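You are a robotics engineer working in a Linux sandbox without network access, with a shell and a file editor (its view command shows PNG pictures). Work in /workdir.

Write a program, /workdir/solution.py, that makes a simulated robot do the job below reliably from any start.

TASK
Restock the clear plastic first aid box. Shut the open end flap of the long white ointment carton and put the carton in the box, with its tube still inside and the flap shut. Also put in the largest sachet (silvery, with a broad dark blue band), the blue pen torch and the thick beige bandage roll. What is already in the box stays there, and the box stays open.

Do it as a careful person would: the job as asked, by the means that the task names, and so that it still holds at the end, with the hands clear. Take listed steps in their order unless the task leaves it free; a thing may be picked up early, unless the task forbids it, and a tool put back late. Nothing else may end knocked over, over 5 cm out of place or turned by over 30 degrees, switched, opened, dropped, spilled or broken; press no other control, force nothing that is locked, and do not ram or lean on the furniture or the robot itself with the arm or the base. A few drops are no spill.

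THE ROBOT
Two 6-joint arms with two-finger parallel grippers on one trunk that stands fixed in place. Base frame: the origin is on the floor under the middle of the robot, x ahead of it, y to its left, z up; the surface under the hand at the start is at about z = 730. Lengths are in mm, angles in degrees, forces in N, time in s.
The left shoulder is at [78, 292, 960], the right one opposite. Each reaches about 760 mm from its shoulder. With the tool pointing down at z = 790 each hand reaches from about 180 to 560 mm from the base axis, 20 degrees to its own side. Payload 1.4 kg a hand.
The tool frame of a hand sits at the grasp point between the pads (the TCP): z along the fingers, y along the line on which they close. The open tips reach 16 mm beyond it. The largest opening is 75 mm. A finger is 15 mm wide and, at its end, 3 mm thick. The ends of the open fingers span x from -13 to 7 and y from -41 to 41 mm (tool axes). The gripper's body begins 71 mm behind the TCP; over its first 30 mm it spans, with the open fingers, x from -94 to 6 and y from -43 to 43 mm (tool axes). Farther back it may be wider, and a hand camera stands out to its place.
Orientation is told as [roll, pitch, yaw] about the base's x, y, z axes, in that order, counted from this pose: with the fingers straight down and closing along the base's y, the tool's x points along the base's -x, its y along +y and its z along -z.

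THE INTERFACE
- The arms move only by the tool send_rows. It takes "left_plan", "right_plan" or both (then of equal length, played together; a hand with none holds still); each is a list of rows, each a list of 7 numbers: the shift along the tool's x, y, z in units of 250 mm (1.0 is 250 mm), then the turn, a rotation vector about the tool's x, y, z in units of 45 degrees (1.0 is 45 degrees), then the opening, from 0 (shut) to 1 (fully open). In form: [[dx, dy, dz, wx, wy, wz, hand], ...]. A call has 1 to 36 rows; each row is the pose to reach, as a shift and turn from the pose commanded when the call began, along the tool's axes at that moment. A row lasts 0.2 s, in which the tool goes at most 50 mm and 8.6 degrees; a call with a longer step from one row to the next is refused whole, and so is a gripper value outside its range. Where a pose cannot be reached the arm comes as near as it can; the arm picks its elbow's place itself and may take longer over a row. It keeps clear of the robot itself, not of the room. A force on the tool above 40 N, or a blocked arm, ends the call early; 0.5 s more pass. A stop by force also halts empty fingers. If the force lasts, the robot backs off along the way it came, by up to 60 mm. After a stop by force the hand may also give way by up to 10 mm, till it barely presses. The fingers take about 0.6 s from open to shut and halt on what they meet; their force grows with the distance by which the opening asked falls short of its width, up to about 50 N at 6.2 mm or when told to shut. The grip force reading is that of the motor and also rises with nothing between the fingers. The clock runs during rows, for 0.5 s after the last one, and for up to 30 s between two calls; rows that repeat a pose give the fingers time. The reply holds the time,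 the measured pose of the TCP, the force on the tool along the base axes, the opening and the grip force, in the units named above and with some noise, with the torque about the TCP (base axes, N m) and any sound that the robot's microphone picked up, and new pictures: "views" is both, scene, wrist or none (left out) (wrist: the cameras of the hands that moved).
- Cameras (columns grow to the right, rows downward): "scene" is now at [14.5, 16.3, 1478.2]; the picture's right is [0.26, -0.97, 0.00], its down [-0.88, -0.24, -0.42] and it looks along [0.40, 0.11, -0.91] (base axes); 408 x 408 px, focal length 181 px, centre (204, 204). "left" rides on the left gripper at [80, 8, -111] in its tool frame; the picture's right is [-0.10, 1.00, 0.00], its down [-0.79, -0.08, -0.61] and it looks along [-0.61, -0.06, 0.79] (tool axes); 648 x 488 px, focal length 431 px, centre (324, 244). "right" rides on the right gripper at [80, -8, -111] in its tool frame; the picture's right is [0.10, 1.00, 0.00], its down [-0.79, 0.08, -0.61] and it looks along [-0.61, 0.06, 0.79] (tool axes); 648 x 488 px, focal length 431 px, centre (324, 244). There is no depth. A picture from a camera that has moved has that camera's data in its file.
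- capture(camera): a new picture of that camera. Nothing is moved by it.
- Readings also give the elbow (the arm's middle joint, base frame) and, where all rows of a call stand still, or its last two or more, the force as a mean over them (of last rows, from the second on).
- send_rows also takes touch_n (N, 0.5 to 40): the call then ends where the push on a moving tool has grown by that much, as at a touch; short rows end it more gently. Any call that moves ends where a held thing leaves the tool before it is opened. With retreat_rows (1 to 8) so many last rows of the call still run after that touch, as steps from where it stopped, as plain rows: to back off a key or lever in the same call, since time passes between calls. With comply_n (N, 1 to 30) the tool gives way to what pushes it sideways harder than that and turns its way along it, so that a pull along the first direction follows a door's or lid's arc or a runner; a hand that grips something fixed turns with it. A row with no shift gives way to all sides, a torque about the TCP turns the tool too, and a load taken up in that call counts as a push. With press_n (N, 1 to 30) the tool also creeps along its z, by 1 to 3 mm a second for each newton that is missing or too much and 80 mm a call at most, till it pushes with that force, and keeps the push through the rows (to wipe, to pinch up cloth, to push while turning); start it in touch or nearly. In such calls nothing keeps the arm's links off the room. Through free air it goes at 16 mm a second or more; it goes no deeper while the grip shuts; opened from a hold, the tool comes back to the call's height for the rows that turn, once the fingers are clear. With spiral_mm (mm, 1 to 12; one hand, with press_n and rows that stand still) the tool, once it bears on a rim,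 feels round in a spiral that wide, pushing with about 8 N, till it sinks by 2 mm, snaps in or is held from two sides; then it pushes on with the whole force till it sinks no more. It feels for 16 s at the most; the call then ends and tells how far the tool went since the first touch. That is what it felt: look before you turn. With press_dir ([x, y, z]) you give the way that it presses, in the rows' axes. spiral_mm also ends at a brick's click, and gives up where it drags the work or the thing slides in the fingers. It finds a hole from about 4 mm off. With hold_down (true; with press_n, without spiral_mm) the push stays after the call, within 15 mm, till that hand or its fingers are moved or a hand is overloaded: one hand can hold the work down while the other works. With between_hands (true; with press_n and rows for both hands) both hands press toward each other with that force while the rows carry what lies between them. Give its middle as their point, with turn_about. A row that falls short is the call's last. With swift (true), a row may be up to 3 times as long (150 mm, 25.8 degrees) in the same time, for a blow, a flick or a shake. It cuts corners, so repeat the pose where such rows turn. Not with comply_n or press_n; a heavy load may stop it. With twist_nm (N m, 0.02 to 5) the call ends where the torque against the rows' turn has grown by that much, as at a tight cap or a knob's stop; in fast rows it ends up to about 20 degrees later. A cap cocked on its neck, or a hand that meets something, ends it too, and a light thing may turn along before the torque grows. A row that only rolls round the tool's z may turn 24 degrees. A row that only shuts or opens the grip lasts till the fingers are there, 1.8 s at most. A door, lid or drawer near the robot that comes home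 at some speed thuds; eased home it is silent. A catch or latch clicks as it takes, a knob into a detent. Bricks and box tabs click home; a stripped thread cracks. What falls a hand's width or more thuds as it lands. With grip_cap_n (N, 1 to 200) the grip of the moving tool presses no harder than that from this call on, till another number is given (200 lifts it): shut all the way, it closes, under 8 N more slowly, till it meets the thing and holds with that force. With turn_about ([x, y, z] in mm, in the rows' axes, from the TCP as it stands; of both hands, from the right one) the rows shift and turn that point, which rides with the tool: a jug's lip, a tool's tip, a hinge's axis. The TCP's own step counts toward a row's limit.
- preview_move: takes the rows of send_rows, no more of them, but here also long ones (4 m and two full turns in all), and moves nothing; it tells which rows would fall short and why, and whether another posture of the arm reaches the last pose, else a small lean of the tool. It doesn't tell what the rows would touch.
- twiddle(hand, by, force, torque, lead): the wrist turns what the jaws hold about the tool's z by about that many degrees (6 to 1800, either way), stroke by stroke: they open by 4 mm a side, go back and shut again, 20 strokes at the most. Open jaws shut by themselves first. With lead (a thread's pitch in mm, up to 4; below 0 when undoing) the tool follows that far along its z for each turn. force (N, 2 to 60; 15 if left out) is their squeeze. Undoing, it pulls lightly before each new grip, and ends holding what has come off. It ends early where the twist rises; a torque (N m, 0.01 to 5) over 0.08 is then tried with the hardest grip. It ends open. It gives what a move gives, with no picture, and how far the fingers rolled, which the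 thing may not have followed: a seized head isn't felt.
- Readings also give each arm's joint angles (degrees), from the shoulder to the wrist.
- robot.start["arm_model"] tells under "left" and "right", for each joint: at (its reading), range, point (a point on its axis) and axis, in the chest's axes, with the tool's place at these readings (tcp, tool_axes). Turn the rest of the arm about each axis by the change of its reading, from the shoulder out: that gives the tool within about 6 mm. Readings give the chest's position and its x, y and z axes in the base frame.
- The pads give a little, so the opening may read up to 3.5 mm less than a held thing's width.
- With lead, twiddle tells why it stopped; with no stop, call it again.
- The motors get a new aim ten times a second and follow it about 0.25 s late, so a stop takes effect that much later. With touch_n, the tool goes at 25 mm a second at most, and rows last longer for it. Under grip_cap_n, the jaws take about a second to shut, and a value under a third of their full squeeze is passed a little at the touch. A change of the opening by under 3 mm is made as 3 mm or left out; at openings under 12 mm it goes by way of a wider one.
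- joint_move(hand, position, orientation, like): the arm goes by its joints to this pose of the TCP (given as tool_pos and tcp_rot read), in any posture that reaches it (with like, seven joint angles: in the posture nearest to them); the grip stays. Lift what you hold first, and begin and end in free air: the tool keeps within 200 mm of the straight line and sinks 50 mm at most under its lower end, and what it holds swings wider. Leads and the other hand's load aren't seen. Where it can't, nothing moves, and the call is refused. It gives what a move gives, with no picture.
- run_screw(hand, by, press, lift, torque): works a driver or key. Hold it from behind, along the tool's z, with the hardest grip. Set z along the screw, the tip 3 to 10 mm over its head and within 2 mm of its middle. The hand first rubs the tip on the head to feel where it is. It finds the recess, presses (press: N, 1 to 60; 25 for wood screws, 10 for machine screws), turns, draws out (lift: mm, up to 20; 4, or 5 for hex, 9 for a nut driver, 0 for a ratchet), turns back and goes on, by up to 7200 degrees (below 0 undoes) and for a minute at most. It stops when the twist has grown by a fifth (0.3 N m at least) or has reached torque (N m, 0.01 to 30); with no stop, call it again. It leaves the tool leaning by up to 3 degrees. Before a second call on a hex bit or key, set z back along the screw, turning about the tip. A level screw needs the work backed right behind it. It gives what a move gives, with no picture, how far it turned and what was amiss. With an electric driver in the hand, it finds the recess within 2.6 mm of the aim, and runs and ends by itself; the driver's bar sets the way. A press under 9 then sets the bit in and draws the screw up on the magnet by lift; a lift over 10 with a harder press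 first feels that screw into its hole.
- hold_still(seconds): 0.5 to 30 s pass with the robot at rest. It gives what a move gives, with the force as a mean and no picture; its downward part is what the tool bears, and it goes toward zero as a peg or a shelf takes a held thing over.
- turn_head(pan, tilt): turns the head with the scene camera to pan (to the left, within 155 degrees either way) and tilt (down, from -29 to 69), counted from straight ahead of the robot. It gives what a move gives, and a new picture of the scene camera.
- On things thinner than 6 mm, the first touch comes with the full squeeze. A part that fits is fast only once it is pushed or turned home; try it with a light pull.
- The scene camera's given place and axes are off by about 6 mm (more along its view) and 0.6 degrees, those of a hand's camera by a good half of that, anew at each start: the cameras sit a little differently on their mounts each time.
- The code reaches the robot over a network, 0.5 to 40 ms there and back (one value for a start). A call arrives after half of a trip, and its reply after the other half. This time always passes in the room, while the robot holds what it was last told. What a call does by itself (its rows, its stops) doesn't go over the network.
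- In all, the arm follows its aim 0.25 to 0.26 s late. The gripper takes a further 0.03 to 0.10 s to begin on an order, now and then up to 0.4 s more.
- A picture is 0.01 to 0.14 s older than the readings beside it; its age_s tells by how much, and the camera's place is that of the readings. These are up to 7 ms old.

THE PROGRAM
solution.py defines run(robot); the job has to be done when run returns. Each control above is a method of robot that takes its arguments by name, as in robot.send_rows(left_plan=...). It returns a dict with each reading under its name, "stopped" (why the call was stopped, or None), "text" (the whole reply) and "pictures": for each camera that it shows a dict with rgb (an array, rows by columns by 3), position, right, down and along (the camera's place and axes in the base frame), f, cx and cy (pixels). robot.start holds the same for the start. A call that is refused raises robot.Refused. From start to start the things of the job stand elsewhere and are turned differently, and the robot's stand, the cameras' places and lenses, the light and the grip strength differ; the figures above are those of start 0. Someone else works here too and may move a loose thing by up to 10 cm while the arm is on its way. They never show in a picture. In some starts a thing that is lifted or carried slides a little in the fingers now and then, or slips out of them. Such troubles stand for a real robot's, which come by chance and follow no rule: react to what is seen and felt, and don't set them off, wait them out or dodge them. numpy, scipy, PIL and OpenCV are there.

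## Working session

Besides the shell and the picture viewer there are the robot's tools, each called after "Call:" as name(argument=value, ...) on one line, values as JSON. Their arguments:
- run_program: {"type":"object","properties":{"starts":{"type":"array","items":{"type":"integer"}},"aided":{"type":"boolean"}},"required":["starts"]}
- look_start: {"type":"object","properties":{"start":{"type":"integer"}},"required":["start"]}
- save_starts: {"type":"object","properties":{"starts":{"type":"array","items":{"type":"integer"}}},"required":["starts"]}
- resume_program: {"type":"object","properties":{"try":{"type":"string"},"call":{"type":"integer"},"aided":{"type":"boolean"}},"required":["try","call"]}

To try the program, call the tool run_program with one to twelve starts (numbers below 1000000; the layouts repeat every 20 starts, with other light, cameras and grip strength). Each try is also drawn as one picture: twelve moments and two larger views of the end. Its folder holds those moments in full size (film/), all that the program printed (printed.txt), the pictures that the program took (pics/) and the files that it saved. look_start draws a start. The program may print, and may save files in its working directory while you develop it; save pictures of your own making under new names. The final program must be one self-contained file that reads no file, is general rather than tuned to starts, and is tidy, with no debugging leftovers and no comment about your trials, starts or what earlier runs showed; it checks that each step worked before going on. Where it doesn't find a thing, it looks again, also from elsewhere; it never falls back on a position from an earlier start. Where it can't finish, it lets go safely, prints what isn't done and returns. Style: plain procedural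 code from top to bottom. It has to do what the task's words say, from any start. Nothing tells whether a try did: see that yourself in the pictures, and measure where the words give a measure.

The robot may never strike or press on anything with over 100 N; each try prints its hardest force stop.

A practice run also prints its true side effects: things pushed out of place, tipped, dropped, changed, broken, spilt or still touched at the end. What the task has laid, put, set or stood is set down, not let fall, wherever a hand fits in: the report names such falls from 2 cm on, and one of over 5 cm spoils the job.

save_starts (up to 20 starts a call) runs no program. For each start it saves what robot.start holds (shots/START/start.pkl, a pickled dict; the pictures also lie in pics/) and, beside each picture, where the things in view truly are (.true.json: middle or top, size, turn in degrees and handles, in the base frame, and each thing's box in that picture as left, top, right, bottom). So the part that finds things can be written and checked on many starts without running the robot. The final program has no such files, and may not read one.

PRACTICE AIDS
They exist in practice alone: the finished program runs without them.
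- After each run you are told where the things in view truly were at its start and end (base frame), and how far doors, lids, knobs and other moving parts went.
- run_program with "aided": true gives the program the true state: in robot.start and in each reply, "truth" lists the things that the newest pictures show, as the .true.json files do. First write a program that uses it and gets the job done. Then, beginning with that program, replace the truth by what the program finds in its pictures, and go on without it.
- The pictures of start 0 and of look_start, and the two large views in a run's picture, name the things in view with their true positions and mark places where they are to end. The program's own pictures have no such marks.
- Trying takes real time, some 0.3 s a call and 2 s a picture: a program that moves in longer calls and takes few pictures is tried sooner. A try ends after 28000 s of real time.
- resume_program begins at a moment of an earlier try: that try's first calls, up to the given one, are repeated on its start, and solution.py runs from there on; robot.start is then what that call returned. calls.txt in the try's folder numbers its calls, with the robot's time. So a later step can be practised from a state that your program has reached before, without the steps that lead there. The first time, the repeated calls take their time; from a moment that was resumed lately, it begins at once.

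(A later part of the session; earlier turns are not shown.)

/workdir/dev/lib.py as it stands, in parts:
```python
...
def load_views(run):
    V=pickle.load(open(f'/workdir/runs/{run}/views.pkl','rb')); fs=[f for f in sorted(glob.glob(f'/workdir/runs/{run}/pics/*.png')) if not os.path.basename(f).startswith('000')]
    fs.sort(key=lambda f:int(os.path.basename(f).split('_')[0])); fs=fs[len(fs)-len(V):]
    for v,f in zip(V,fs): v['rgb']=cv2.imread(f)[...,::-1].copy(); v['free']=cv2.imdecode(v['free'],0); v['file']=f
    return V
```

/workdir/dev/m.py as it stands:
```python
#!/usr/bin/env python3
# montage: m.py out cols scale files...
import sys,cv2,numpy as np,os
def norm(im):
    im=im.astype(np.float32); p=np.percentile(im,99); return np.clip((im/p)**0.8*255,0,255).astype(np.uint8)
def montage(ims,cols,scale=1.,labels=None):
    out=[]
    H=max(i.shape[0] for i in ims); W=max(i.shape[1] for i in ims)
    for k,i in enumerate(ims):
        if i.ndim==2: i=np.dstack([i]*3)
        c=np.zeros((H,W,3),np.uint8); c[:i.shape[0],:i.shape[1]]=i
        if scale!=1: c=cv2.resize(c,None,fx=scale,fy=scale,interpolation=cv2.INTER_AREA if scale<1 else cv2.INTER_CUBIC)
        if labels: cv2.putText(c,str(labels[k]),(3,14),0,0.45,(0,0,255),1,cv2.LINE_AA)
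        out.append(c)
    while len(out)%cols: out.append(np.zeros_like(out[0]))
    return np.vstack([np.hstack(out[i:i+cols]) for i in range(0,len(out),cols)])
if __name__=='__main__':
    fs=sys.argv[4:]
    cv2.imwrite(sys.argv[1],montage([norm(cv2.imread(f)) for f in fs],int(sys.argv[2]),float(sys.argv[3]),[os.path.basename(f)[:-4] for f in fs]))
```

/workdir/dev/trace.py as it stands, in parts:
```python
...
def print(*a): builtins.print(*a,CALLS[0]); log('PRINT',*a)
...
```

Call:
run_program(starts=[403,404,405,406,408,410,413,414,415,416,417,419])

```text
start 403: the program ran to its end; ended at 386 s after 238 calls; force stops 0; side effects: none; picture: runs/024_start403/film.png
truly, at the start (base frame, mm): carton flap middle [354.0, -24.0, 758.0], turned to 100.0 degrees (shut 0.0, open 150.0); ointment carton middle [405.0, 25.0, 742.0], turned -136.0 degrees; first aid box middle [563.0, -53.0, 770.0], turned -44.0 degrees; rehydration salts sachet middle [540.0, 116.0, 732.0]; pen torch middle [211.0, -190.0, 738.0], turned 18.0 degrees; crepe bandage middle [480.0, -199.0, 750.0]; blister pack middle [269.0, -297.0, 732.0], turned -45.0 degrees; torch key middle [234.0, -182.0, 748.0], slid to -0.0 (shut 0.0, open 2.0); Monday lid middle [212.0, -455.0, 754.0], turned to -0.0 degrees (shut 0.0, open 125.0); Tuesday lid middle [231.0, -473.0, 754.0], turned to -0.0 degrees (shut 0.0, open 125.0); Wednesday lid middle [250.0, -491.0, 754.0], turned to -0.0 degrees (shut 0.0, open 125.0); Thursday lid middle [269.0, -508.0, 754.0], turned to -0.0 degrees (shut 0.0, open 125.0); Friday lid middle [288.0, -526.0, 754.0], turned to -0.0 degrees (shut 0.0, open 125.0); pill box middle [270.0, -508.0, 741.0], turned -43.0 degrees; Saturday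 lid middle [307.0, -544.0, 754.0], turned to -0.0 degrees (shut 0.0, open 125.0); surgical tape roll middle [473.0, -77.0, 757.0], turned 45.0 degrees
truly, at the end (base frame, mm): ointment carton middle [555.0, -34.0, 759.0], turned -140.0 degrees; first aid box middle [562.0, -51.0, 770.0], turned -44.0 degrees; rehydration salts sachet middle [598.0, -62.0, 743.0]; pen torch middle [168.0, -218.0, 738.0], turned 19.0 degrees; crepe bandage middle [592.0, -78.0, 762.0]; blister pack middle [269.0, -297.0, 732.0], turned -45.0 degrees; Monday lid middle [212.0, -455.0, 754.0], turned to -0.0 degrees (shut 0.0, open 125.0); torch key middle [190.0, -211.0, 748.0], slid to -0.0 (shut 0.0, open 2.0); Tuesday lid middle [231.0, -473.0, 754.0], turned to -0.0 degrees (shut 0.0, open 125.0); Wednesday lid middle [250.0, -491.0, 754.0], turned to -0.0 degrees (shut 0.0, open 125.0); Thursday lid middle [269.0, -508.0, 754.0], turned to -0.0 degrees (shut 0.0, open 125.0); pill box middle [270.0, -508.0, 741.0], turned -43.0 degrees; Friday lid middle [288.0, -526.0, 754.0], turned to -0.0 degrees (shut 0.0, open 125.0); Saturday lid middle [307.0, -544.0, 754.0], turned to -0.0 degrees (shut 0.0, open 125.0); Sunday lid middle [326.0, -562.0, 754.0], turned to -0.0 degrees (shut 0.0, open 125.0); capsule dish middle [134.0, -566.0, 740.0], turned -45.0 degrees
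truly, parts that move: carton flap turns from 0 (shut) to 150 (open) degrees: 100 at the start, -0 to 100 on the way, -0 at the end; torch key slides from 0 (shut) to 2 (open) mm: -0 at the start, -0 to -0 on the way, -0 at the end; Monday lid turns from 0 (shut) to 125 (open) degrees: -0 at the start, -0 to -0 on the way, -0 at the end; Tuesday lid turns from 0 (shut) to 125 (open) degrees: -0 at the start, -0 to -0 on the way, -0 at the end; Wednesday lid turns from 0 (shut) to 125 (open) degrees: -0 at the start, -0 to -0 on the way, -0 at the end; Thursday lid turns from 0 (shut) to 125 (open) degrees: -0 at the start, -0 to -0 on the way, -0 at the end; Friday lid turns from 0 (shut) to 125 (open) degrees: -0 at the start, -0 to -0 on the way, -0 at the end; Saturday lid turns from 0 (shut) to 125 (open) degrees: -0 at the start, -0 to -0 on the way, -0 at the end
Looking again, since the torch is no longer where it was 178
Looking again, since no hand can get at the torch 182
Looking again, since no hand can get at the torch 184
Looking again, since no hand can get at the torch 186
Looking again, since no hand can get at the torch 188
Looking again, since no hand can get at the torch 190
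Looking again, since no hand can get at the torch 192
Looking again, since no hand can get at the torch 194
Looking again, since no hand can get at the torch 196
Looking again, since no hand can get at the torch 198
Looking again, since no hand can get at the torch 200
Looking again, since no hand can get at the torch 202
Not done: the torch was not seen to arrive in the box. 238

start 404: the program ran to its end; ended at 395 s after 252 calls; force stops 0; side effects: none; picture: runs/024_start404/film.png
truly, at the start (base frame, mm): carton flap middle [318.0, 83.0, 758.0], turned to 100.0 degrees (shut 0.0, open 150.0); ointment carton middle [369.0, 131.0, 742.0], turned -136.0 degrees; first aid box middle [528.0, 53.0, 770.0], turned -44.0 degrees; rehydration salts sachet middle [505.0, 222.0, 732.0]; pen torch middle [303.0, -38.0, 738.0], turned -93.0 degrees; crepe bandage middle [445.0, -93.0, 750.0]; Wednesday lid middle [215.0, -385.0, 754.0], turned to -0.0 degrees (shut 0.0, open 125.0); Thursday lid middle [234.0, -402.0, 754.0], turned to -0.0 degrees (shut 0.0, open 125.0); Tuesday lid middle [196.0, -367.0, 754.0], turned to -0.0 degrees (shut 0.0, open 125.0); Friday lid middle [253.0, -420.0, 754.0], turned to -0.0 degrees (shut 0.0, open 125.0); Saturday lid middle [272.0, -438.0, 754.0], turned to -0.0 degrees (shut 0.0, open 125.0); pill box middle [235.0, -402.0, 741.0], turned -43.0 degrees; Sunday lid middle [291.0, -455.0, 754.0], turned to -0.0 degrees (shut 0.0, open 125.0); blister pack middle [233.0, -191.0, 732.0], turned -45.0 degrees; surgical tape roll middle [438.0, 29.0, 757.0], turned 45.0 degrees; gauze bandage middle [503.0, 87.0, 751.0]
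truly, at the end (base frame, mm): ointment carton middle [523.0, 59.0, 760.0], turned 34.0 degrees; first aid box middle [531.0, 51.0, 770.0], turned -44.0 degrees; rehydration salts sachet middle [576.0, 40.0, 749.0]; pen torch middle [506.0, 80.0, 771.0], turned -148.0 degrees; crepe bandage middle [560.0, 35.0, 771.0]; Tuesday lid middle [196.0, -367.0, 754.0], turned to -0.0 degrees (shut 0.0, open 125.0); Wednesday lid middle [215.0, -385.0, 754.0], turned to -0.0 degrees (shut 0.0, open 125.0); Thursday lid middle [234.0, -402.0, 754.0], turned to -0.0 degrees (shut 0.0, open 125.0); Friday lid middle [253.0, -420.0, 754.0], turned to -0.0 degrees (shut 0.0, open 125.0); pill box middle [235.0, -402.0, 741.0], turned -43.0 degrees; Saturday lid middle [272.0, -438.0, 754.0], turned to -0.0 degrees (shut 0.0, open 125.0); Sunday lid middle [291.0, -455.0, 754.0], turned to -0.0 degrees (shut 0.0, open 125.0); blister pack middle [233.0, -191.0, 732.0], turned -45.0 degrees; steel gallipot middle [216.0, -534.0, 748.0], turned -45.0 degrees; teaspoon middle [134.0, -643.0, 737.0], turned 41.0 degrees; torch key middle [489.0, 65.0, 782.0], slid to -0.0 (shut 0.0, open 2.0)
truly, parts that move: carton flap turns from 0 (shut) to 150 (open) degrees: 100 at the start, -0 to 100 on the way, -0 at the end; Wednesday lid turns from 0 (shut) to 125 (open) degrees: -0 at the start, -0 to -0 on the way, -0 at the end; Thursday lid turns from 0 (shut) to 125 (open) degrees: -0 at the start, -0 to -0 on the way, -0 at the end; Tuesday lid turns from 0 (shut) to 125 (open) degrees: -0 at the start, -0 to -0 on the way, -0 at the end; Friday lid turns from 0 (shut) to 125 (open) degrees: -0 at the start, -0 to -0 on the way, -0 at the end; Saturday lid turns from 0 (shut) to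 125 (open) degrees: -0 at the start, -0 to -0 on the way, -0 at the end; Sunday lid turns from 0 (shut) to 125 (open) degrees: -0 at the start, -0 to -0 on the way, -0 at the end; torch key slides from 0 (shut) to 2 (open) mm: -0 at the start, -0 to -0 on the way, -0 at the end

start 405: the program ran to its end; ended at 397 s after 250 calls; force stops 0; side effects: none; picture: runs/024_start405/film.png
truly, at the start (base frame, mm): carton flap middle [318.0, 12.0, 758.0], turned to 100.0 degrees (shut 0.0, open 150.0); ointment carton middle [369.0, 61.0, 742.0], turned -136.0 degrees; first aid box middle [528.0, -17.0, 770.0], turned -44.0 degrees; rehydration salts sachet middle [504.0, 152.0, 732.0]; pen torch middle [266.0, -24.0, 738.0], turned 145.0 degrees; crepe bandage middle [445.0, -164.0, 750.0]; torch key middle [247.0, -11.0, 748.0], slid to -0.0 (shut 0.0, open 2.0); surgical tape roll middle [438.0, -41.0, 757.0], turned 45.0 degrees; blister pack middle [233.0, -262.0, 732.0], turned -45.0 degrees; bottle cap middle [467.0, -50.0, 750.0], turned 46.0 degrees; antiseptic bottle middle [495.0, -78.0, 750.0], turned 46.0 degrees; gauze swab middle [515.0, -17.0, 757.0], its own corners [[472.0, -37.0, 769.0], [535.0, -61.0, 751.0], [560.0, 2.0, 750.0], [498.0, 27.0, 771.0]], 100% lying open; gauze bandage middle [503.0, 16.0, 751.0]; clear plastic bag middle [537.0, -1.0, 761.0]; first aid lid middle [528.0, -17.0, 736.0], turned 136.0 degrees; cotton wool roll middle [583.0, 36.0, 753.0]
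truly, at the end (base frame, mm): ointment carton middle [518.0, -5.0, 758.0], turned 32.0 degrees; first aid box middle [527.0, -16.0, 770.0], turned -44.0 degrees; rehydration salts sachet middle [573.0, -27.0, 750.0]; pen torch middle [500.0, 40.0, 771.0], turned 46.0 degrees; crepe bandage middle [553.0, -27.0, 772.0]; Tuesday lid middle [196.0, -437.0, 754.0], turned to -0.0 degrees (shut 0.0, open 125.0); Wednesday lid middle [215.0, -455.0, 754.0], turned to -0.0 degrees (shut 0.0, open 125.0); Thursday lid middle [234.0, -473.0, 754.0], turned to -0.0 degrees (shut 0.0, open 125.0); blister pack middle [233.0, -262.0, 732.0], turned -45.0 degrees; Friday lid middle [253.0, -491.0, 754.0], turned to -0.0 degrees (shut 0.0, open 125.0); pill box middle [235.0, -472.0, 741.0], turned -43.0 degrees; Saturday lid middle [272.0, -508.0, 754.0], turned to -0.0 degrees (shut 0.0, open 125.0); Sunday lid middle [291.0, -526.0, 754.0], turned to -0.0 degrees (shut 0.0, open 125.0); capsule dish middle [99.0, -530.0, 740.0], turned -45.0 degrees; steel gallipot middle [216.0, -604.0, 748.0], turned -45.0 degrees; lid middle [-95.0, -527.0, 859.0], turned 35.0 degrees
truly, parts that move: carton flap turns from 0 (shut) to 150 (open) degrees: 100 at the start, 0 to 100 on the way, -0 at the end; torch key slides from 0 (shut) to 2 (open) mm: -0 at the start, -0 to -0 on the way, -0 at the end; Tuesday lid turns from 0 (shut) to 125 (open) degrees: -0 at the start, -0 to -0 on the way, -0 at the end; Wednesday lid turns from 0 (shut) to 125 (open) degrees: -0 at the start, -0 to -0 on the way, -0 at the end; Thursday lid turns from 0 (shut) to 125 (open) degrees: -0 at the start, -0 to -0 on the way, -0 at the end; Friday lid turns from 0 (shut) to 125 (open) degrees: -0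 at the start, -0 to -0 on the way, -0 at the end; Saturday lid turns from 0 (shut) to 125 (open) degrees: -0 at the start, -0 to -0 on the way, -0 at the end; Sunday lid turns from 0 (shut) to 125 (open) degrees: -0 at the start, -0 to -0 on the way, -0 at the end

start 406: the program ran to its end; ended at 387 s after 244 calls; force stops 0; side effects: none; picture: runs/024_start406/film.png
truly, at the start (base frame, mm): carton flap middle [367.0, 83.0, 758.0], turned to 100.0 degrees (shut 0.0, open 150.0); ointment carton middle [368.0, 154.0, 742.0], turned -91.0 degrees; first aid box middle [536.0, 211.0, 770.0], turned 1.0 degrees; rehydration salts sachet middle [400.0, 314.0, 732.0]; pen torch middle [397.0, -135.0, 738.0], turned -20.0 degrees; crepe bandage middle [580.0, 48.0, 750.0]; torch key middle [419.0, -143.0, 748.0], slid to -0.0 (shut 0.0, open 2.0); gauze bandage middle [494.0, 217.0, 751.0]; surgical tape roll middle [489.0, 130.0, 757.0], turned 90.0 degrees; clear plastic bag middle [530.0, 229.0, 761.0]; gauze swab middle [527.0, 202.0, 757.0], its own corners [[510.0, 157.0, 769.0], [572.0, 185.0, 751.0], [545.0, 247.0, 750.0], [483.0, 221.0, 771.0]], 100% lying open; cotton wool roll middle [537.0, 288.0, 753.0]; bottle cap middle [516.0, 145.0, 750.0], turned 91.0 degrees; first aid lid middle [536.0, 210.0, 736.0], turned -179.0 degrees; blister pack middle [500.0, -170.0, 732.0], turned 0.0 degrees; antiseptic bottle middle [555.0, 145.0, 750.0], turned 91.0 degrees
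truly, at the end (base frame, mm): carton flap middle [528.0, 278.0, 758.0], turned to -0.0 degrees (shut 0.0, open 150.0); ointment carton middle [541.0, 220.0, 755.0], turned 103.0 degrees; first aid box middle [535.0, 211.0, 770.0], turned 1.0 degrees; rehydration salts sachet middle [568.0, 225.0, 740.0]; pen torch middle [515.0, 219.0, 750.0], turned -80.0 degrees; crepe bandage middle [570.0, 165.0, 787.0]; contents list middle [385.0, -345.0, 731.0], its own corners [[338.0, -422.0, 730.0], [443.0, -415.0, 730.0], [432.0, -268.0, 730.0], [328.0, -275.0, 731.0]], 100% lying open; rubber stamp middle [350.0, -525.0, 769.0], turned 80.0 degrees; gauze bandage middle [483.0, 217.0, 752.0]; hand gel pump bottle middle [360.0, -615.0, 818.0], turned 100.0 degrees; lid middle [455.0, -590.0, 859.0], turned 80.0 degrees; blister pack middle [495.0, -310.0, 732.0], turned 14.0 degrees; inspection card middle [455.0, -485.0, 730.0], its own corners [[402.0, -528.0, 730.0], [512.0, -522.0, 730.0], [508.0, -442.0, 730.0], [398.0, -448.0, 730.0]], 100% lying open; cotton wool roll middle [537.0, 299.0, 753.0]; tweezer arm middle [507.0, -391.0, 735.0], turned to -0.0 degrees (shut 0.0, open 2.0); surgical tape roll middle [489.0, 130.0, 756.0], turned 90.0 degrees
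truly, parts that move: carton flap turns from 0 (shut) to 150 (open) degrees: 100 at the start, 0 to 100 on the way, -0 at the end; torch key slides from 0 (shut) to 2 (open) mm: -0 at the start, -0 to -0 on the way, -0 at the end; hand gel pump bottle pump slides from 0 (shut) to 13 (open) mm: -0 at the start, -0 to -0 on the way, -0 at the end; Monday lid turns from 0 (shut) to 125 (open) degrees: -0 at the start, -0 to -0 on the way, -0 at the end; Tuesday lid turns from 0 (shut) to 125 (open) degrees: -0 at the start, -0 to -0 on the way, -0 at the end; tweezer arm turns from 0 (shut) to 2 (open) degrees: -0 at the start, -0 to -0 on the way, -0 at the end; Wednesday lid turns from 0 (shut) to 125 (open) degrees: -0 at the start, -0 to -0 on the way, -0 at the end; Thursday lid turns from 0 (shut) to 125 (open) degrees: -0 at the start, -0 to -0 on the way, -0 at the end

start 408: the program ran to its end; ended at 410 s after 261 calls; force stops 0; side effects: none; picture: runs/024_start408/film.png
truly, at the start (base frame, mm): carton flap middle [367.0, 83.0, 758.0], turned to 100.0 degrees (shut 0.0, open 150.0); ointment carton middle [368.0, 154.0, 742.0], turned -91.0 degrees; first aid box middle [536.0, 211.0, 770.0], turned 1.0 degrees; rehydration salts sachet middle [400.0, 314.0, 732.0]; pen torch middle [362.0, -110.0, 738.0], turned -82.0 degrees; crepe bandage middle [580.0, 48.0, 750.0]; torch key middle [365.0, -134.0, 748.0], slid to -0.0 (shut 0.0, open 2.0); gauze bandage middle [494.0, 217.0, 751.0]; surgical tape roll middle [489.0, 130.0, 757.0], turned 90.0 degrees; clear plastic bag middle [530.0, 229.0, 761.0]; gauze swab middle [527.0, 202.0, 757.0], its own corners [[510.0, 157.0, 769.0], [572.0, 185.0, 751.0], [545.0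, 247.0, 750.0], [483.0, 221.0, 771.0]], 100% lying open; bottle cap middle [516.0, 145.0, 750.0], turned 91.0 degrees; cotton wool roll middle [537.0, 288.0, 753.0]; first aid lid middle [536.0, 210.0, 736.0], turned -179.0 degrees; antiseptic bottle middle [555.0, 145.0, 750.0], turned 91.0 degrees; blister pack middle [500.0, -170.0, 732.0], turned 0.0 degrees
truly, at the end (base frame, mm): carton flap middle [533.0, 278.0, 755.0], turned to -0.0 degrees (shut 0.0, open 150.0); ointment carton middle [520.0, 219.0, 757.0], turned 77.0 degrees; first aid box middle [532.0, 211.0, 770.0], turned 2.0 degrees; rehydration salts sachet middle [565.0, 234.0, 748.0]; pen torch middle [487.0, 234.0, 773.0], turned 88.0 degrees; crepe bandage middle [576.0, 207.0, 767.0]; contents list middle [385.0, -345.0, 731.0], its own corners [[338.0, -422.0, 730.0], [443.0, -415.0, 730.0], [432.0, -268.0, 730.0], [328.0, -275.0, 731.0]], 100% lying open; rubber stamp middle [350.0, -525.0, 769.0], turned 80.0 degrees; torch key middle [487.0, 257.0, 783.0], slid to -0.0 (shut 0.0, open 2.0); hand gel pump bottle middle [360.0, -615.0, 818.0], turned 100.0 degrees; gauze bandage middle [480.0, 216.0, 751.0]; lid middle [455.0, -590.0, 859.0], turned 80.0 degrees; blister pack middle [495.0, -310.0, 732.0], turned 14.0 degrees; inspection card middle [455.0, -485.0, 730.0], its own corners [[402.0, -528.0, 730.0], [512.0, -522.0, 730.0], [508.0, -442.0, 730.0], [398.0, -448.0, 730.0]], 100% lying open; tweezer arm middle [507.0, -391.0, 735.0], turned to -0.0 degrees (shut 0.0, open 2.0); cotton wool roll middle [532.0, 300.0, 753.0]
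truly, parts that move: carton flap turns from 0 (shut) to 150 (open) degrees: 100 at the start, 0 to 100 on the way, -0 at the end; torch key slides from 0 (shut) to 2 (open) mm: -0 at the start, -0 to -0 on the way, -0 at the end; Monday lid turns from 0 (shut) to 125 (open) degrees: -0 at the start, -0 to -0 on the way, -0 at the end; tweezer arm turns from 0 (shut) to 2 (open) degrees: -0 at the start, -0 to -0 on the way, -0 at the end; Tuesday lid turns from 0 (shut) to 125 (open) degrees: -0 at the start, -0 to -0 on the way, -0 at the end; Wednesday lid turns from 0 (shut) to 125 (open) degrees: -0 at the start, -0 to -0 on the way, -0 at the end; Thursday lid turns from 0 (shut) to 125 (open) degrees: -0 at the start, -0 to -0 on the way, -0 at the end
seek box 252

start 410: the program ran to its end; ended at 431 s after 269 calls; force stops 0; side effects: none; picture: runs/024_start410/film.png
truly, at the start (base frame, mm): carton flap middle [354.0, -24.0, 758.0], turned to 100.0 degrees (shut 0.0, open 150.0); ointment carton middle [405.0, 25.0, 742.0], turned -136.0 degrees; first aid box middle [563.0, -53.0, 770.0], turned -44.0 degrees; rehydration salts sachet middle [540.0, 116.0, 732.0]; pen torch middle [374.0, -211.0, 738.0], turned 100.0 degrees; crepe bandage middle [480.0, -199.0, 750.0]; blister pack middle [269.0, -297.0, 732.0], turned -45.0 degrees; torch key middle [370.0, -188.0, 748.0], slid to -0.0 (shut 0.0, open 2.0); Monday lid middle [212.0, -455.0, 754.0], turned to -0.0 degrees (shut 0.0, open 125.0); Tuesday lid middle [231.0, -473.0, 754.0], turned to -0.0 degrees (shut 0.0, open 125.0); Wednesday lid middle [250.0, -491.0, 754.0], turned to -0.0 degrees (shut 0.0, open 125.0); Thursday lid middle [269.0, -508.0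, 754.0], turned to -0.0 degrees (shut 0.0, open 125.0); Friday lid middle [288.0, -526.0, 754.0], turned to -0.0 degrees (shut 0.0, open 125.0); pill box middle [270.0, -508.0, 741.0], turned -43.0 degrees; Saturday lid middle [307.0, -544.0, 754.0], turned to -0.0 degrees (shut 0.0, open 125.0); surgical tape roll middle [473.0, -77.0, 757.0], turned 45.0 degrees
truly, at the end (base frame, mm): ointment carton middle [560.0, -36.0, 758.0], turned -141.0 degrees; first aid box middle [563.0, -53.0, 770.0], turned -44.0 degrees; rehydration salts sachet middle [595.0, -63.0, 740.0]; pen torch middle [545.0, -20.0, 770.0], turned -141.0 degrees; crepe bandage middle [591.0, -83.0, 759.0]; blister pack middle [269.0, -297.0, 732.0], turned -45.0 degrees; Monday lid middle [212.0, -455.0, 754.0], turned to -0.0 degrees (shut 0.0, open 125.0); blister pack middle [166.0, -392.0, 732.0], turned -31.0 degrees; Tuesday lid middle [231.0, -473.0, 754.0], turned to -0.0 degrees (shut 0.0, open 125.0); Wednesday lid middle [250.0, -491.0, 754.0], turned to -0.0 degrees (shut 0.0, open 125.0); Thursday lid middle [269.0, -508.0, 754.0], turned to -0.0 degrees (shut 0.0, open 125.0); pill box middle [270.0, -508.0, 741.0], turned -43.0 degrees; Friday lid middle [288.0, -526.0, 754.0], turned to -0.0 degrees (shut 0.0, open 125.0); Saturday lid middle [307.0, -544.0, 754.0], turned to -0.0 degrees (shut 0.0, open 125.0); Sunday lid middle [326.0, -562.0, 754.0], turned to -0.0 degrees (shut 0.0, open 125.0); capsule dish middle [134.0, -566.0, 740.0], turned -45.0 degrees
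truly, parts that move: carton flap turns from 0 (shut) to 150 (open) degrees: 100 at the start, -0 to 100 on the way, -0 at the end; torch key slides from 0 (shut) to 2 (open) mm: -0 at the start, -0 to -0 on the way, -0 at the end; Monday lid turns from 0 (shut) to 125 (open) degrees: -0 at the start, -0 to -0 on the way, -0 at the end; Tuesday lid turns from 0 (shut) to 125 (open) degrees: -0 at the start, -0 to -0 on the way, -0 at the end; Wednesday lid turns from 0 (shut) to 125 (open) degrees: -0 at the start, -0 to -0 on the way, -0 at the end; Thursday lid turns from 0 (shut) to 125 (open) degrees: -0 at the start, -0 to -0 on the way, -0 at the end; Friday lid turns from 0 (shut) to 125 (open) degrees: -0 at the start, -0 to -0 on the way, -0 at the end; Saturday lid turns from 0 (shut) to 125 (open) degrees: -0 at the start, -0 to -0 on the way, -0 at the end
Looking again, since a hand was stopped: stopped in row 12 (right hand): the held thing left the tool; the commanded pose is now the measured one 107
changed (np.int64(1), np.int64(0)) 110

start 413: the program ran to its end; ended at 378 s after 244 calls; force stops 0; side effects: none; picture: runs/024_start413/film.png
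truly, at the start (base frame, mm): carton flap middle [318.0, 12.0, 758.0], turned to 100.0 degrees (shut 0.0, open 150.0); ointment carton middle [369.0, 61.0, 742.0], turned -136.0 degrees; first aid box middle [528.0, -17.0, 770.0], turned -44.0 degrees; rehydration salts sachet middle [504.0, 152.0, 732.0]; pen torch middle [210.0, -66.0, 738.0], turned 83.0 degrees; crepe bandage middle [445.0, -164.0, 750.0]; surgical tape roll middle [438.0, -41.0, 757.0], turned 45.0 degrees; blister pack middle [233.0, -262.0, 732.0], turned -45.0 degrees; bottle cap middle [467.0, -50.0, 750.0], turned 46.0 degrees; antiseptic bottle middle [495.0, -78.0, 750.0], turned 46.0 degrees; gauze swab middle [515.0, -17.0, 757.0], its own corners [[472.0, -37.0, 769.0], [535.0, -61.0, 751.0], [560.0, 2.0, 750.0], [498.0, 27.0, 771.0]], 100% lying open; gauze bandage middle [503.0, 16.0, 751.0]; clear plastic bag middle [537.0, -1.0, 761.0]; first aid lid middle [528.0, -17.0, 736.0], turned 136.0 degrees; gauze swab middle [586.0, -181.0, 732.0], its own corners [[538.0, -194.0, 734.0], [599.0, -229.0, 731.0], [634.0, -168.0, 732.0], [573.0, -134.0, 732.0]], 100% lying open; plaster strip middle [594.0, -138.0, 731.0], its own corners [[517.0, -155.0, 731.0], [578.0, -216.0, 731.0], [671.0, -122.0, 731.0], [610.0, -61.0, 730.0]], 100% lying open
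truly, at the end (base frame, mm): carton flap middle [474.0, -34.0, 751.0], turned to 0.0 degrees (shut 0.0, open 150.0); ointment carton middle [523.0, 0.0, 750.0], turned -146.0 degrees; first aid box middle [525.0, -14.0, 770.0], turned -43.0 degrees; rehydration salts sachet middle [561.0, -25.0, 745.0]; pen torch middle [506.0, 17.0, 768.0], turned 39.0 degrees; crepe bandage middle [556.0, -47.0, 760.0]; Tuesday lid middle [196.0, -437.0, 754.0], turned to -0.0 degrees (shut 0.0, open 125.0); blister pack middle [233.0, -262.0, 732.0], turned -45.0 degrees; Wednesday lid middle [215.0, -455.0, 754.0], turned to -0.0 degrees (shut 0.0, open 125.0); Thursday lid middle [234.0, -473.0, 754.0], turned to -0.0 degrees (shut 0.0, open 125.0); Friday lid middle [253.0, -491.0, 754.0], turned to -0.0 degrees (shut 0.0, open 125.0); pill box middle [235.0, -472.0, 741.0], turned -43.0 degrees; Saturday lid middle [272.0, -508.0, 754.0], turned to -0.0 degrees (shut 0.0, open 125.0); Sunday lid middle [291.0, -526.0, 754.0], turned to -0.0 degrees (shut 0.0, open 125.0); capsule dish middle [99.0, -530.0, 740.0], turned -45.0 degrees; steel gallipot middle [216.0, -604.0, 748.0], turned -45.0 degrees
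truly, parts that move: carton flap turns from 0 (shut) to 150 (open) degrees: 100 at the start, 0 to 100 on the way, 0 at the end; Tuesday lid turns from 0 (shut) to 125 (open) degrees: -0 at the start, -0 to -0 on the way, -0 at the end; Wednesday lid turns from 0 (shut) to 125 (open) degrees: -0 at the start, -0 to -0 on the way, -0 at the end; Thursday lid turns from 0 (shut) to 125 (open) degrees: -0 at the start, -0 to -0 on the way, -0 at the end; Friday lid turns from 0 (shut) to 125 (open) degrees: -0 at the start, -0 to -0 on the way, -0 at the end; Saturday lid turns from 0 (shut) to 125 (open) degrees: -0 at the start, -0 to -0 on the way, -0 at the end; Sunday lid turns from 0 (shut) to 125 (open) degrees: -0 at the start, -0 to -0 on the way, -0 at the end; torch key slides from 0 (shut) to 2 (open) mm: -0 at the start, -0 to -0 on the way, -0 at the end

start 414: the program ran to its end; ended at 390 s after 247 calls; force stops 0; side effects: none; picture: runs/024_start414/film.png
truly, at the start (base frame, mm): carton flap middle [283.0, 47.0, 758.0], turned to 100.0 degrees (shut 0.0, open 150.0); ointment carton middle [334.0, 96.0, 742.0], turned -136.0 degrees; first aid box middle [492.0, 18.0, 770.0], turned -44.0 degrees; rehydration salts sachet middle [469.0, 187.0, 732.0]; pen torch middle [324.0, -104.0, 738.0], turned 58.0 degrees; crepe bandage middle [409.0, -128.0, 750.0]; torch key middle [336.0, -84.0, 748.0], slid to -0.0 (shut 0.0, open 2.0); surgical tape roll middle [402.0, -6.0, 757.0], turned 45.0 degrees; bottle cap middle [432.0, -15.0, 750.0], turned 46.0 degrees; blister pack middle [198.0, -226.0, 732.0], turned -45.0 degrees; antiseptic bottle middle [460.0, -42.0, 750.0], turned 46.0 degrees; gauze bandage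 middle [467.0, 52.0, 751.0]; gauze swab middle [480.0, 18.0, 757.0], its own corners [[437.0, -2.0, 769.0], [500.0, -26.0, 751.0], [525.0, 37.0, 750.0], [463.0, 62.0, 771.0]], 100% lying open; clear plastic bag middle [502.0, 35.0, 761.0]; first aid lid middle [492.0, 18.0, 736.0], turned 136.0 degrees; cotton wool roll middle [547.0, 72.0, 753.0]
truly, at the end (base frame, mm): carton flap middle [536.0, 60.0, 756.0], turned to 0.1 degrees (shut 0.0, open 150.0); ointment carton middle [486.0, 26.0, 758.0], turned 34.0 degrees; first aid box middle [493.0, 17.0, 770.0], turned -44.0 degrees; rehydration salts sachet middle [534.0, 6.0, 746.0]; pen torch middle [471.0, 42.0, 767.0], turned -143.0 degrees; crepe bandage middle [512.0, -9.0, 770.0]; Thursday lid middle [199.0, -438.0, 754.0], turned to -0.0 degrees (shut 0.0, open 125.0); Friday lid middle [218.0, -455.0, 754.0], turned to -0.0 degrees (shut 0.0, open 125.0); pill box middle [200.0, -437.0, 741.0], turned -43.0 degrees; Saturday lid middle [237.0, -473.0, 754.0], turned to -0.0 degrees (shut 0.0, open 125.0); blister pack middle [198.0, -226.0, 732.0], turned -45.0 degrees; Sunday lid middle [256.0, -491.0, 754.0], turned to -0.0 degrees (shut 0.0, open 125.0); steel gallipot middle [181.0, -569.0, 748.0], turned -45.0 degrees; inspection card middle [-56.0, -417.0, 730.0], its own corners [[-124.0, -410.0, 730.0], [-42.0, -484.0, 730.0], [11.0, -424.0, 730.0], [-71.0, -351.0, 730.0]], 100% lying open; lid middle [-131.0, -491.0, 859.0], turned 35.0 degrees; gauze bandage middle [459.0, 56.0, 751.0]
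truly, parts that move: carton flap turns from 0 (shut) to 150 (open) degrees: 100 at the start, -0 to 100 on the way, 0.1 at the end; torch key slides from 0 (shut) to 2 (open) mm: -0 at the start, -0 to -0 on the way, -0 at the end; Thursday lid turns from 0 (shut) to 125 (open) degrees: -0 at the start, -0 to -0 on the way, -0 at the end; Friday lid turns from 0 (shut) to 125 (open) degrees: -0 at the start, -0 to -0 on the way, -0 at the end; Saturday lid turns from 0 (shut) to 125 (open) degrees: -0 at the start, -0 to -0 on the way, -0 at the end; Sunday lid turns from 0 (shut) to 125 (open) degrees: -0 at the start, -0 to -0 on the way, -0 at the end; Monday lid turns from 0 (shut) to 125 (open) degrees: -0 at the start, -0 to -0 on the way, -0 at the end; Tuesday lid turns from 0 (shut) to 125 (open) degrees: -0 at the start, -0 to -0 on the way, -0 at the end

start 415: the program ran to its end; ended at 385 s after 242 calls; force stops 0; side effects: none; picture: runs/024_start415/film.png
truly, at the start (base frame, mm): carton flap middle [283.0, -23.0, 758.0], turned to 100.0 degrees (shut 0.0, open 150.0); ointment carton middle [334.0, 25.0, 742.0], turned -136.0 degrees; first aid box middle [493.0, -53.0, 770.0], turned -44.0 degrees; rehydration salts sachet middle [469.0, 117.0, 732.0]; pen torch middle [233.0, -119.0, 738.0], turned -1.0 degrees; crepe bandage middle [409.0, -199.0, 750.0]; surgical tape roll middle [403.0, -77.0, 757.0], turned 45.0 degrees; bottle cap middle [432.0, -85.0, 750.0], turned 46.0 degrees; antiseptic bottle middle [460.0, -113.0, 750.0], turned 46.0 degrees; gauze swab middle [480.0, -52.0, 757.0], its own corners [[437.0, -73.0, 769.0], [500.0, -96.0, 751.0], [525.0, -34.0, 750.0], [463.0, -8.0, 771.0]], 100%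 lying open; gauze bandage middle [467.0, -19.0, 751.0]; blister pack middle [198.0, -297.0, 732.0], turned -45.0 degrees; clear plastic bag middle [502.0, -36.0, 761.0]; first aid lid middle [492.0, -53.0, 736.0], turned 136.0 degrees; cotton wool roll middle [547.0, 1.0, 753.0]; gauze swab middle [551.0, -217.0, 732.0], its own corners [[503.0, -230.0, 734.0], [564.0, -264.0, 731.0], [598.0, -203.0, 732.0], [537.0, -169.0, 732.0]], 100% lying open
truly, at the end (base frame, mm): carton flap middle [440.0, -71.0, 762.0], turned to 0.0 degrees (shut 0.0, open 150.0); ointment carton middle [490.0, -38.0, 759.0], turned -147.0 degrees; first aid box middle [493.0, -53.0, 770.0], turned -44.0 degrees; rehydration salts sachet middle [534.0, -67.0, 746.0]; pen torch middle [473.0, -10.0, 774.0], turned -139.0 degrees; crepe bandage middle [516.0, -69.0, 769.0]; blister pack middle [198.0, -297.0, 732.0], turned -45.0 degrees; Thursday lid middle [199.0, -508.0, 754.0], turned to -0.0 degrees (shut 0.0, open 125.0); Friday lid middle [218.0, -526.0, 754.0], turned to -0.0 degrees (shut 0.0, open 125.0); pill box middle [200.0, -508.0, 741.0], turned -43.0 degrees; Saturday lid middle [237.0, -544.0, 754.0], turned to -0.0 degrees (shut 0.0, open 125.0); Sunday lid middle [256.0, -561.0, 754.0], turned to -0.0 degrees (shut 0.0, open 125.0); capsule dish middle [64.0, -566.0, 740.0], turned -45.0 degrees; surgical tape roll middle [403.0, -77.0, 756.0], turned 45.0 degrees; steel gallipot middle [181.0, -640.0, 748.0], turned -45.0 degrees; bottle cap middle [433.0, -87.0, 750.0], turned 45.0 degrees
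truly, parts that move: carton flap turns from 0 (shut) to 150 (open) degrees: 100 at the start, 0 to 100 on the way, 0 at the end; torch key slides from 0 (shut) to 2 (open) mm: -0 at the start, -0 to -0 on the way, -0 at the end; Monday lid turns from 0 (shut) to 125 (open) degrees: -0 at the start, -0 to -0 on the way, -0 at the end; Tuesday lid turns from 0 (shut) to 125 (open) degrees: -0 at the start, -0 to -0 on the way, -0 at the end; Wednesday lid turns from 0 (shut) to 125 (open) degrees: -0 at the start, -0 to -0 on the way, -0 at the end; Thursday lid turns from 0 (shut) to 125 (open) degrees: -0 at the start, -0 to -0 on the way, -0 at the end; Friday lid turns from 0 (shut) to 125 (open) degrees: -0 at the start, -0 to -0 on the way, -0 at the end; Saturday lid turns from 0 (shut) to 125 (open) degrees: -0 at the start, -0 to -0 on the way, -0 at the end

start 416: the program ran to its end; ended at 378 s after 234 calls; force stops 0; side effects: none; picture: runs/024_start416/film.png
truly, at the start (base frame, mm): carton flap middle [267.0, 183.0, 758.0], turned to 100.0 degrees (shut 0.0, open 150.0); ointment carton middle [268.0, 254.0, 742.0], turned -91.0 degrees; first aid box middle [436.0, 311.0, 770.0], turned 1.0 degrees; rehydration salts sachet middle [300.0, 414.0, 732.0]; pen torch middle [293.0, -53.0, 738.0], turned 175.0 degrees; crepe bandage middle [480.0, 148.0, 750.0]; tweezer arm middle [407.0, -291.0, 735.0], turned to -0.0 degrees (shut 0.0, open 2.0); tweezers middle [400.0, -290.0, 732.0], turned 84.0 degrees; Monday lid middle [472.0, -222.0, 754.0], turned to -0.0 degrees (shut 0.0, open 125.0); vitamin capsule middle [487.0, -343.0, 740.0], turned -14.0 degrees; blister pack middle [395.0, -210.0, 732.0], turned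 14.0 degrees; inspection card middle [355.0, -385.0, 730.0], its own corners [[302.0, -428.0, 730.0], [412.0, -422.0, 730.0], [408.0, -342.0, 730.0], [298.0, -348.0, 730.0]], 100% lying open; capsule dish middle [495.0, -355.0, 740.0], turned 0.0 degrees; Tuesday lid middle [498.0, -221.0, 754.0], turned to -0.0 degrees (shut 0.0, open 125.0); vitamin capsule middle [508.0, -359.0, 740.0], turned 62.0 degrees; lid middle [355.0, -490.0, 859.0], turned 80.0 degrees
truly, at the end (base frame, mm): carton flap middle [433.0, 376.0, 754.0], turned to -0.0 degrees (shut 0.0, open 150.0); ointment carton middle [424.0, 317.0, 760.0], turned 82.0 degrees; first aid box middle [435.0, 311.0, 770.0], turned 1.0 degrees; rehydration salts sachet middle [470.0, 329.0, 744.0]; pen torch middle [400.0, 316.0, 770.0], turned 82.0 degrees; crepe bandage middle [466.0, 311.0, 766.0]; lid middle [355.0, -490.0, 859.0], turned 80.0 degrees; rubber stamp middle [250.0, -425.0, 769.0], turned 80.0 degrees; hand gel pump bottle middle [260.0, -515.0, 818.0], turned 100.0 degrees; contents list middle [285.0, -245.0, 731.0], its own corners [[238.0, -322.0, 730.0], [343.0, -315.0, 730.0], [332.0, -168.0, 730.0], [228.0, -175.0, 731.0]], 100% lying open; torch key middle [408.0, 340.0, 776.0], slid to -0.0 (shut 0.0, open 2.0); gauze bandage middle [384.0, 317.0, 751.0]; medicine bottle middle [355.0, -490.0, 798.0], turned 80.0 degrees; inspection card middle [355.0, -385.0, 730.0], its own corners [[302.0, -428.0, 730.0], [412.0, -422.0, 730.0], [408.0, -342.0, 730.0], [298.0, -348.0, 730.0]], 100% lying open; surgical tape roll middle [389.0, 230.0, 757.0], turned 90.0 degrees; gauze swab middle [415.0, 301.0, 748.0], its own corners [[394.0, 258.0, 759.0], [454.0, 278.0, 739.0], [436.0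, 344.0, 737.0], [380.0, 325.0, 770.0]], 93% lying open
truly, parts that move: carton flap turns from 0 (shut) to 150 (open) degrees: 100 at the start, 0 to 100 on the way, -0 at the end; tweezer arm turns from 0 (shut) to 2 (open) degrees: -0 at the start, -0 to -0 on the way, -0 at the end; Monday lid turns from 0 (shut) to 125 (open) degrees: -0 at the start, -0 to -0 on the way, -0 at the end; Tuesday lid turns from 0 (shut) to 125 (open) degrees: -0 at the start, -0 to -0 on the way, -0 at the end; torch key slides from 0 (shut) to 2 (open) mm: -0 at the start, -0 to -0 on the way, -0 at the end; Wednesday lid turns from 0 (shut) to 125 (open) degrees: -0 at the start, -0 to -0 on the way, -0 at the end; Thursday lid turns from 0 (shut) to 125 (open) degrees: -0 at the start, -0 to -0 on the way, -0 at the end

start 417: the program ran to its end; ended at 449 s after 274 calls; force stops 0; side effects: none; picture: runs/024_start417/film.png
truly, at the start (base frame, mm): carton flap middle [354.0, -24.0, 758.0], turned to 100.0 degrees (shut 0.0, open 150.0); ointment carton middle [405.0, 25.0, 742.0], turned -136.0 degrees; first aid box middle [563.0, -53.0, 770.0], turned -44.0 degrees; rehydration salts sachet middle [540.0, 116.0, 732.0]; pen torch middle [219.0, -120.0, 738.0], turned -5.0 degrees; crepe bandage middle [480.0, -199.0, 750.0]; blister pack middle [269.0, -297.0, 732.0], turned -45.0 degrees; Monday lid middle [212.0, -455.0, 754.0], turned to -0.0 degrees (shut 0.0, open 125.0); Tuesday lid middle [231.0, -473.0, 754.0], turned to -0.0 degrees (shut 0.0, open 125.0); torch key middle [242.0, -122.0, 748.0], slid to -0.0 (shut 0.0, open 2.0); Wednesday lid middle [250.0, -491.0, 754.0], turned to -0.0 degrees (shut 0.0, open 125.0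); Thursday lid middle [269.0, -508.0, 754.0], turned to -0.0 degrees (shut 0.0, open 125.0); Friday lid middle [288.0, -526.0, 754.0], turned to -0.0 degrees (shut 0.0, open 125.0); pill box middle [270.0, -508.0, 741.0], turned -43.0 degrees; Saturday lid middle [307.0, -544.0, 754.0], turned to -0.0 degrees (shut 0.0, open 125.0); surgical tape roll middle [473.0, -77.0, 757.0], turned 45.0 degrees
truly, at the end (base frame, mm): ointment carton middle [560.0, -35.0, 753.0], turned -145.0 degrees; first aid box middle [561.0, -50.0, 770.0], turned -43.0 degrees; rehydration salts sachet middle [606.0, -49.0, 740.0]; pen torch middle [591.0, -65.0, 759.0], turned 46.0 degrees; crepe bandage middle [528.0, -52.0, 782.0]; Monday lid middle [212.0, -455.0, 754.0], turned to -0.0 degrees (shut 0.0, open 125.0); blister pack middle [166.0, -392.0, 732.0], turned -31.0 degrees; blister pack middle [269.0, -297.0, 732.0], turned -45.0 degrees; Tuesday lid middle [231.0, -473.0, 754.0], turned to -0.0 degrees (shut 0.0, open 125.0); Wednesday lid middle [250.0, -491.0, 754.0], turned to -0.0 degrees (shut 0.0, open 125.0); Thursday lid middle [269.0, -508.0, 754.0], turned to -0.0 degrees (shut 0.0, open 125.0); pill box middle [270.0, -508.0, 741.0], turned -43.0 degrees; Friday lid middle [288.0, -526.0, 754.0], turned to -0.0 degrees (shut 0.0, open 125.0); Saturday lid middle [307.0, -544.0, 754.0], turned to -0.0 degrees (shut 0.0, open 125.0); Sunday lid middle [326.0, -562.0, 754.0], turned to -0.0 degrees (shut 0.0, open 125.0); capsule dish middle [134.0, -566.0, 740.0], turned -45.0 degrees
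truly, parts that move: carton flap turns from 0 (shut) to 150 (open) degrees: 100 at the start, 0 to 100 on the way, -0 at the end; Monday lid turns from 0 (shut) to 125 (open) degrees: -0 at the start, -0 to -0 on the way, -0 at the end; Tuesday lid turns from 0 (shut) to 125 (open) degrees: -0 at the start, -0 to -0 on the way, -0 at the end; torch key slides from 0 (shut) to 2 (open) mm: -0 at the start, -0 to -0 on the way, -0 at the end; Wednesday lid turns from 0 (shut) to 125 (open) degrees: -0 at the start, -0 to -0 on the way, -0 at the end; Thursday lid turns from 0 (shut) to 125 (open) degrees: -0 at the start, -0 to -0 on the way, -0 at the end; Friday lid turns from 0 (shut) to 125 (open) degrees: -0 at the start, -0 to -0 on the way, -0 at the end; Saturday lid turns from 0 (shut) to 125 (open) degrees: -0 at the start, -0 to -0 on the way, -0 at the end
Looking again, since a hand was stopped: stopped in row 10 (left hand): the held thing left the tool; the commanded pose is now the measured one 188
changed (np.int64(0), np.int64(31)) 193

start 419: the program ran to its end; ended at 380 s after 244 calls; force stops 0; side effects: none; picture: runs/024_start419/film.png
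truly, at the start (base frame, mm): carton flap middle [318.0, -59.0, 758.0], turned to 100.0 degrees (shut 0.0, open 150.0); ointment carton middle [369.0, -10.0, 742.0], turned -136.0 degrees; first aid box middle [528.0, -88.0, 770.0], turned -44.0 degrees; rehydration salts sachet middle [504.0, 81.0, 732.0]; pen torch middle [281.0, -238.0, 738.0], turned -89.0 degrees; crepe bandage middle [445.0, -234.0, 750.0]; torch key middle [281.0, -262.0, 748.0], slid to -0.0 (shut 0.0, open 2.0); blister pack middle [233.0, -332.0, 732.0], turned -45.0 degrees; surgical tape roll middle [438.0, -112.0, 757.0], turned 45.0 degrees; bottle cap middle [467.0, -121.0, 750.0], turned 46.0 degrees; antiseptic bottle middle [496.0, -148.0, 750.0], turned 46.0 degrees; gauze bandage middle [503.0, -54.0, 751.0]; gauze swab middle [515.0, -88.0, 757.0], its own corners [[472.0, -108.0, 769.0], [535.0, -132.0, 751.0], [560.0, -69.0, 750.0], [498.0, -44.0, 771.0]], 100% lying open; clear plastic bag middle [537.0, -71.0, 761.0]; first aid lid middle [528.0, -88.0, 736.0], turned 136.0 degrees; Tuesday lid middle [196.0, -508.0, 754.0], turned to -0.0 degrees (shut 0.0, open 125.0)
truly, at the end (base frame, mm): ointment carton middle [542.0, -69.0, 766.0], turned -134.0 degrees; first aid box middle [526.0, -86.0, 770.0], turned -44.0 degrees; rehydration salts sachet middle [563.0, -108.0, 746.0]; pen torch middle [512.0, -63.0, 757.0], turned 49.0 degrees; crepe bandage middle [558.0, -112.0, 767.0]; blister pack middle [233.0, -332.0, 732.0], turned -45.0 degrees; Tuesday lid middle [196.0, -508.0, 754.0], turned to -0.0 degrees (shut 0.0, open 125.0); Wednesday lid middle [215.0, -526.0, 754.0], turned to -0.0 degrees (shut 0.0, open 125.0); Thursday lid middle [234.0, -544.0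, 754.0], turned to -0.0 degrees (shut 0.0, open 125.0); pill box middle [235.0, -543.0, 741.0], turned -43.0 degrees; Friday lid middle [253.0, -561.0, 754.0], turned to -0.0 degrees (shut 0.0, open 125.0); Saturday lid middle [272.0, -579.0, 754.0], turned to -0.0 degrees (shut 0.0, open 125.0); Sunday lid middle [291.0, -597.0, 754.0], turned to -0.0 degrees (shut 0.0, open 125.0); capsule dish middle [99.0, -601.0, 740.0], turned -45.0 degrees; surgical tape roll middle [436.0, -111.0, 757.0], turned 45.0 degrees; inspection card middle [-21.0, -523.0, 730.0], its own corners [[-89.0, -516.0, 730.0], [-7.0, -590.0, 730.0], [47.0, -530.0, 730.0], [-35.0, -457.0, 730.0]], 100% lying open
truly, parts that move: carton flap turns from 0 (shut) to 150 (open) degrees: 100 at the start, 0 to 100 on the way, 0.2 at the end; torch key slides from 0 (shut) to 2 (open) mm: -0 at the start, -0 to -0 on the way, -0 at the end; Tuesday lid turns from 0 (shut) to 125 (open) degrees: -0 at the start, -0 to -0 on the way, -0 at the end; Wednesday lid turns from 0 (shut) to 125 (open) degrees: -0 at the start, -0 to -0 on the way, -0 at the end; Thursday lid turns from 0 (shut) to 125 (open) degrees: -0 at the start, -0 to -0 on the way, -0 at the end; Friday lid turns from 0 (shut) to 125 (open) degrees: -0 at the start, -0 to -0 on the way, -0 at the end; Saturday lid turns from 0 (shut) to 125 (open) degrees: -0 at the start, -0 to -0 on the way, -0 at the end; Sunday lid turns from 0 (shut) to 125 (open) degrees: -0 at the start, -0 to -0 on the way, -0 at the end
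```

```bash
cd /workdir && sed -n '/STATE torch/,/^184 PRINT/p' runs/024_start403/log.txt | cut -c1-150 | head -50; python3 - <<'EOF'
exec(open('dev/lib.py').read())
print([v['call'] for v in load_views('024_start403') if 160<v['call']<190])
EOF
```

```text
170 == STATE torch clock 268.8
172   refine torch 1 fit 0.91 [ 187.2 -194.   730. ] 17.5 d [-0.7 -1.3]
172   refine torch 1 fit 0.85 [ 183.5 -195.6  730. ] -162.5 d [4.7 2. ]
172   refine torch 1 fit 0.91 [ 187.3 -194.4  730. ] 17.0 d [-0.   0.7]
172  spot torch True [ 187.2 -194.   730. ] 17.5
172  located torch True shut True
172  plan_take torch left [-0. 12. -0.] 3.9
174    TEXT left hand out of reach, approached as far as the arm can: row 20 (row 20: the arm would meet the other arm; short by 4.0 mm and 0.0 degree
174    above l tcp [ 194.3 -193.2  859.2] F [ 3.6 -6.   0.2] w 40.3 g 0.2
175    play 5 l tcp [ 189.6 -188.3  787.9] F [-2.5  8.8  0.6] w 40.3 g 0.1 err [ 0.3  5.  -3.5] 
176    play 1 l tcp [ 190.2 -194.8  796.6] F [-2.3  7.7  0.5] w 40.3 g 0.2 err [ 0.9 -1.5  5.2] 
177    play 1 l tcp [ 189.5 -193.8  790.7] F [-4.2 10.5  0.9] w 40.3 g 0.2 err [ 0.2 -0.5 -0.7] 
178   refine torch 1 fit 0.31 [ 203.  -197.4  730. ] 22.5 d [14. -8.]
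178   refine torch 1 fit 0.42 [ 180.3 -209.5  730. ] 19.5 d [-1.3 -0.7]
178   TRACK torch fit 0.31 None
178 PRINT Looking again, since the torch is no longer where it was
179    rise l tcp [ 189.  -189.6  850.8] F [-2.5  7.  -0.3] w 40.3 g 0.0 
179    rise r tcp [ 214.8 -331.2  991.7] F [ 2.2 -0.7  1.9] w 74.9 g 0.1 
179 == STATE torch clock 288.6
182   refine torch 1 fit 0.66 [ 140.1 -224.   730. ] -161.5 d [ 2.  -0.7]
182   refine torch 1 fit 0.59 [ 143.5 -223.5  730. ] 19.5 d [1.3 0. ]
182   refine torch 1 fit 0.41 [ 183.9 -203.4  730. ] 22.5 d [-6. -8.]
182  spot torch True [ 140.1 -224.   730. ] -161.5
182  located torch True shut True
182  plan_take torch None None 50.0
182 PRINT Looking again, since no hand can get at the torch
182    rise l tcp [ 220.5  333.1 1006.1] F [ 2.5 -1.4  2.2] w 40.3 g 0.1 
182    rise r tcp [ 202.9 -165.4  911.6] F [-4.9 -4.  -0.1] w 74.9 g 0.1 
182 == STATE torch clock 295.5
184   refine torch 1 fit 0.60 [ 140.9 -219.5  730. ] -162.5 d [-0.7  0.7]
184   refine torch 1 fit 0.53 [ 144.8 -218.5  730. ] 17.5 d [ 4.7 -0.7]
184   refine torch 1 fit 0.60 [ 140.7 -219.6  730. ] -163.0 d [-2. -4.]
184  spot torch True [ 140.9 -219.5  730. ] -162.5
184  located torch True shut True
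184  plan_take torch None None 50.0
184 PRINT Looking again, since no hand can get at the torch
184 == STATE torch clock 299.5
186   refine torch 1 fit 0.60 [ 140.3 -219.7  730. ] -162.0 d [ 0.7 -0. ]
186   refine torch 1 fit 0.52 [ 144.  -218.3  730. ] 18.0 d [3.3 0. ]
186   refine torch 1 fit 0.60 [ 140.3 -219.7  730. ] -162.0 d [0.7 0. ]
186  spot torch True [ 140.3 -219.7  730. ] -162.0
186  located torch True shut True
186  plan_take torch None None 50.0
186 PRINT Looking again, since no hand can get at the torch
186    rise l tcp [ 220.5  333.1 1006.1] F [ 2.8 -1.   1.6] w 40.3 g 0.0 
186    rise r tcp [ 194.  -231.8  905.6] F [-1.3 -2.   0.4] w 74.9 g 0.0 
186 == STATE torch clock 303.0
188   refine torch 1 fit 0.61 [ 140.7 -219.7  730. ] -162.5 d [ 2.  -0.7]
188   refine torch 1 fit 0.54 [ 145.3 -218.8  730. ] 18.0 d [ 2.7 -0. ]
188   refine torch 1 fit 0.61 [ 140.5 -220.3  730. ] -161.5 d [-0.   0.7]
[170, 172, 178, 182, 184, 186, 188]
```

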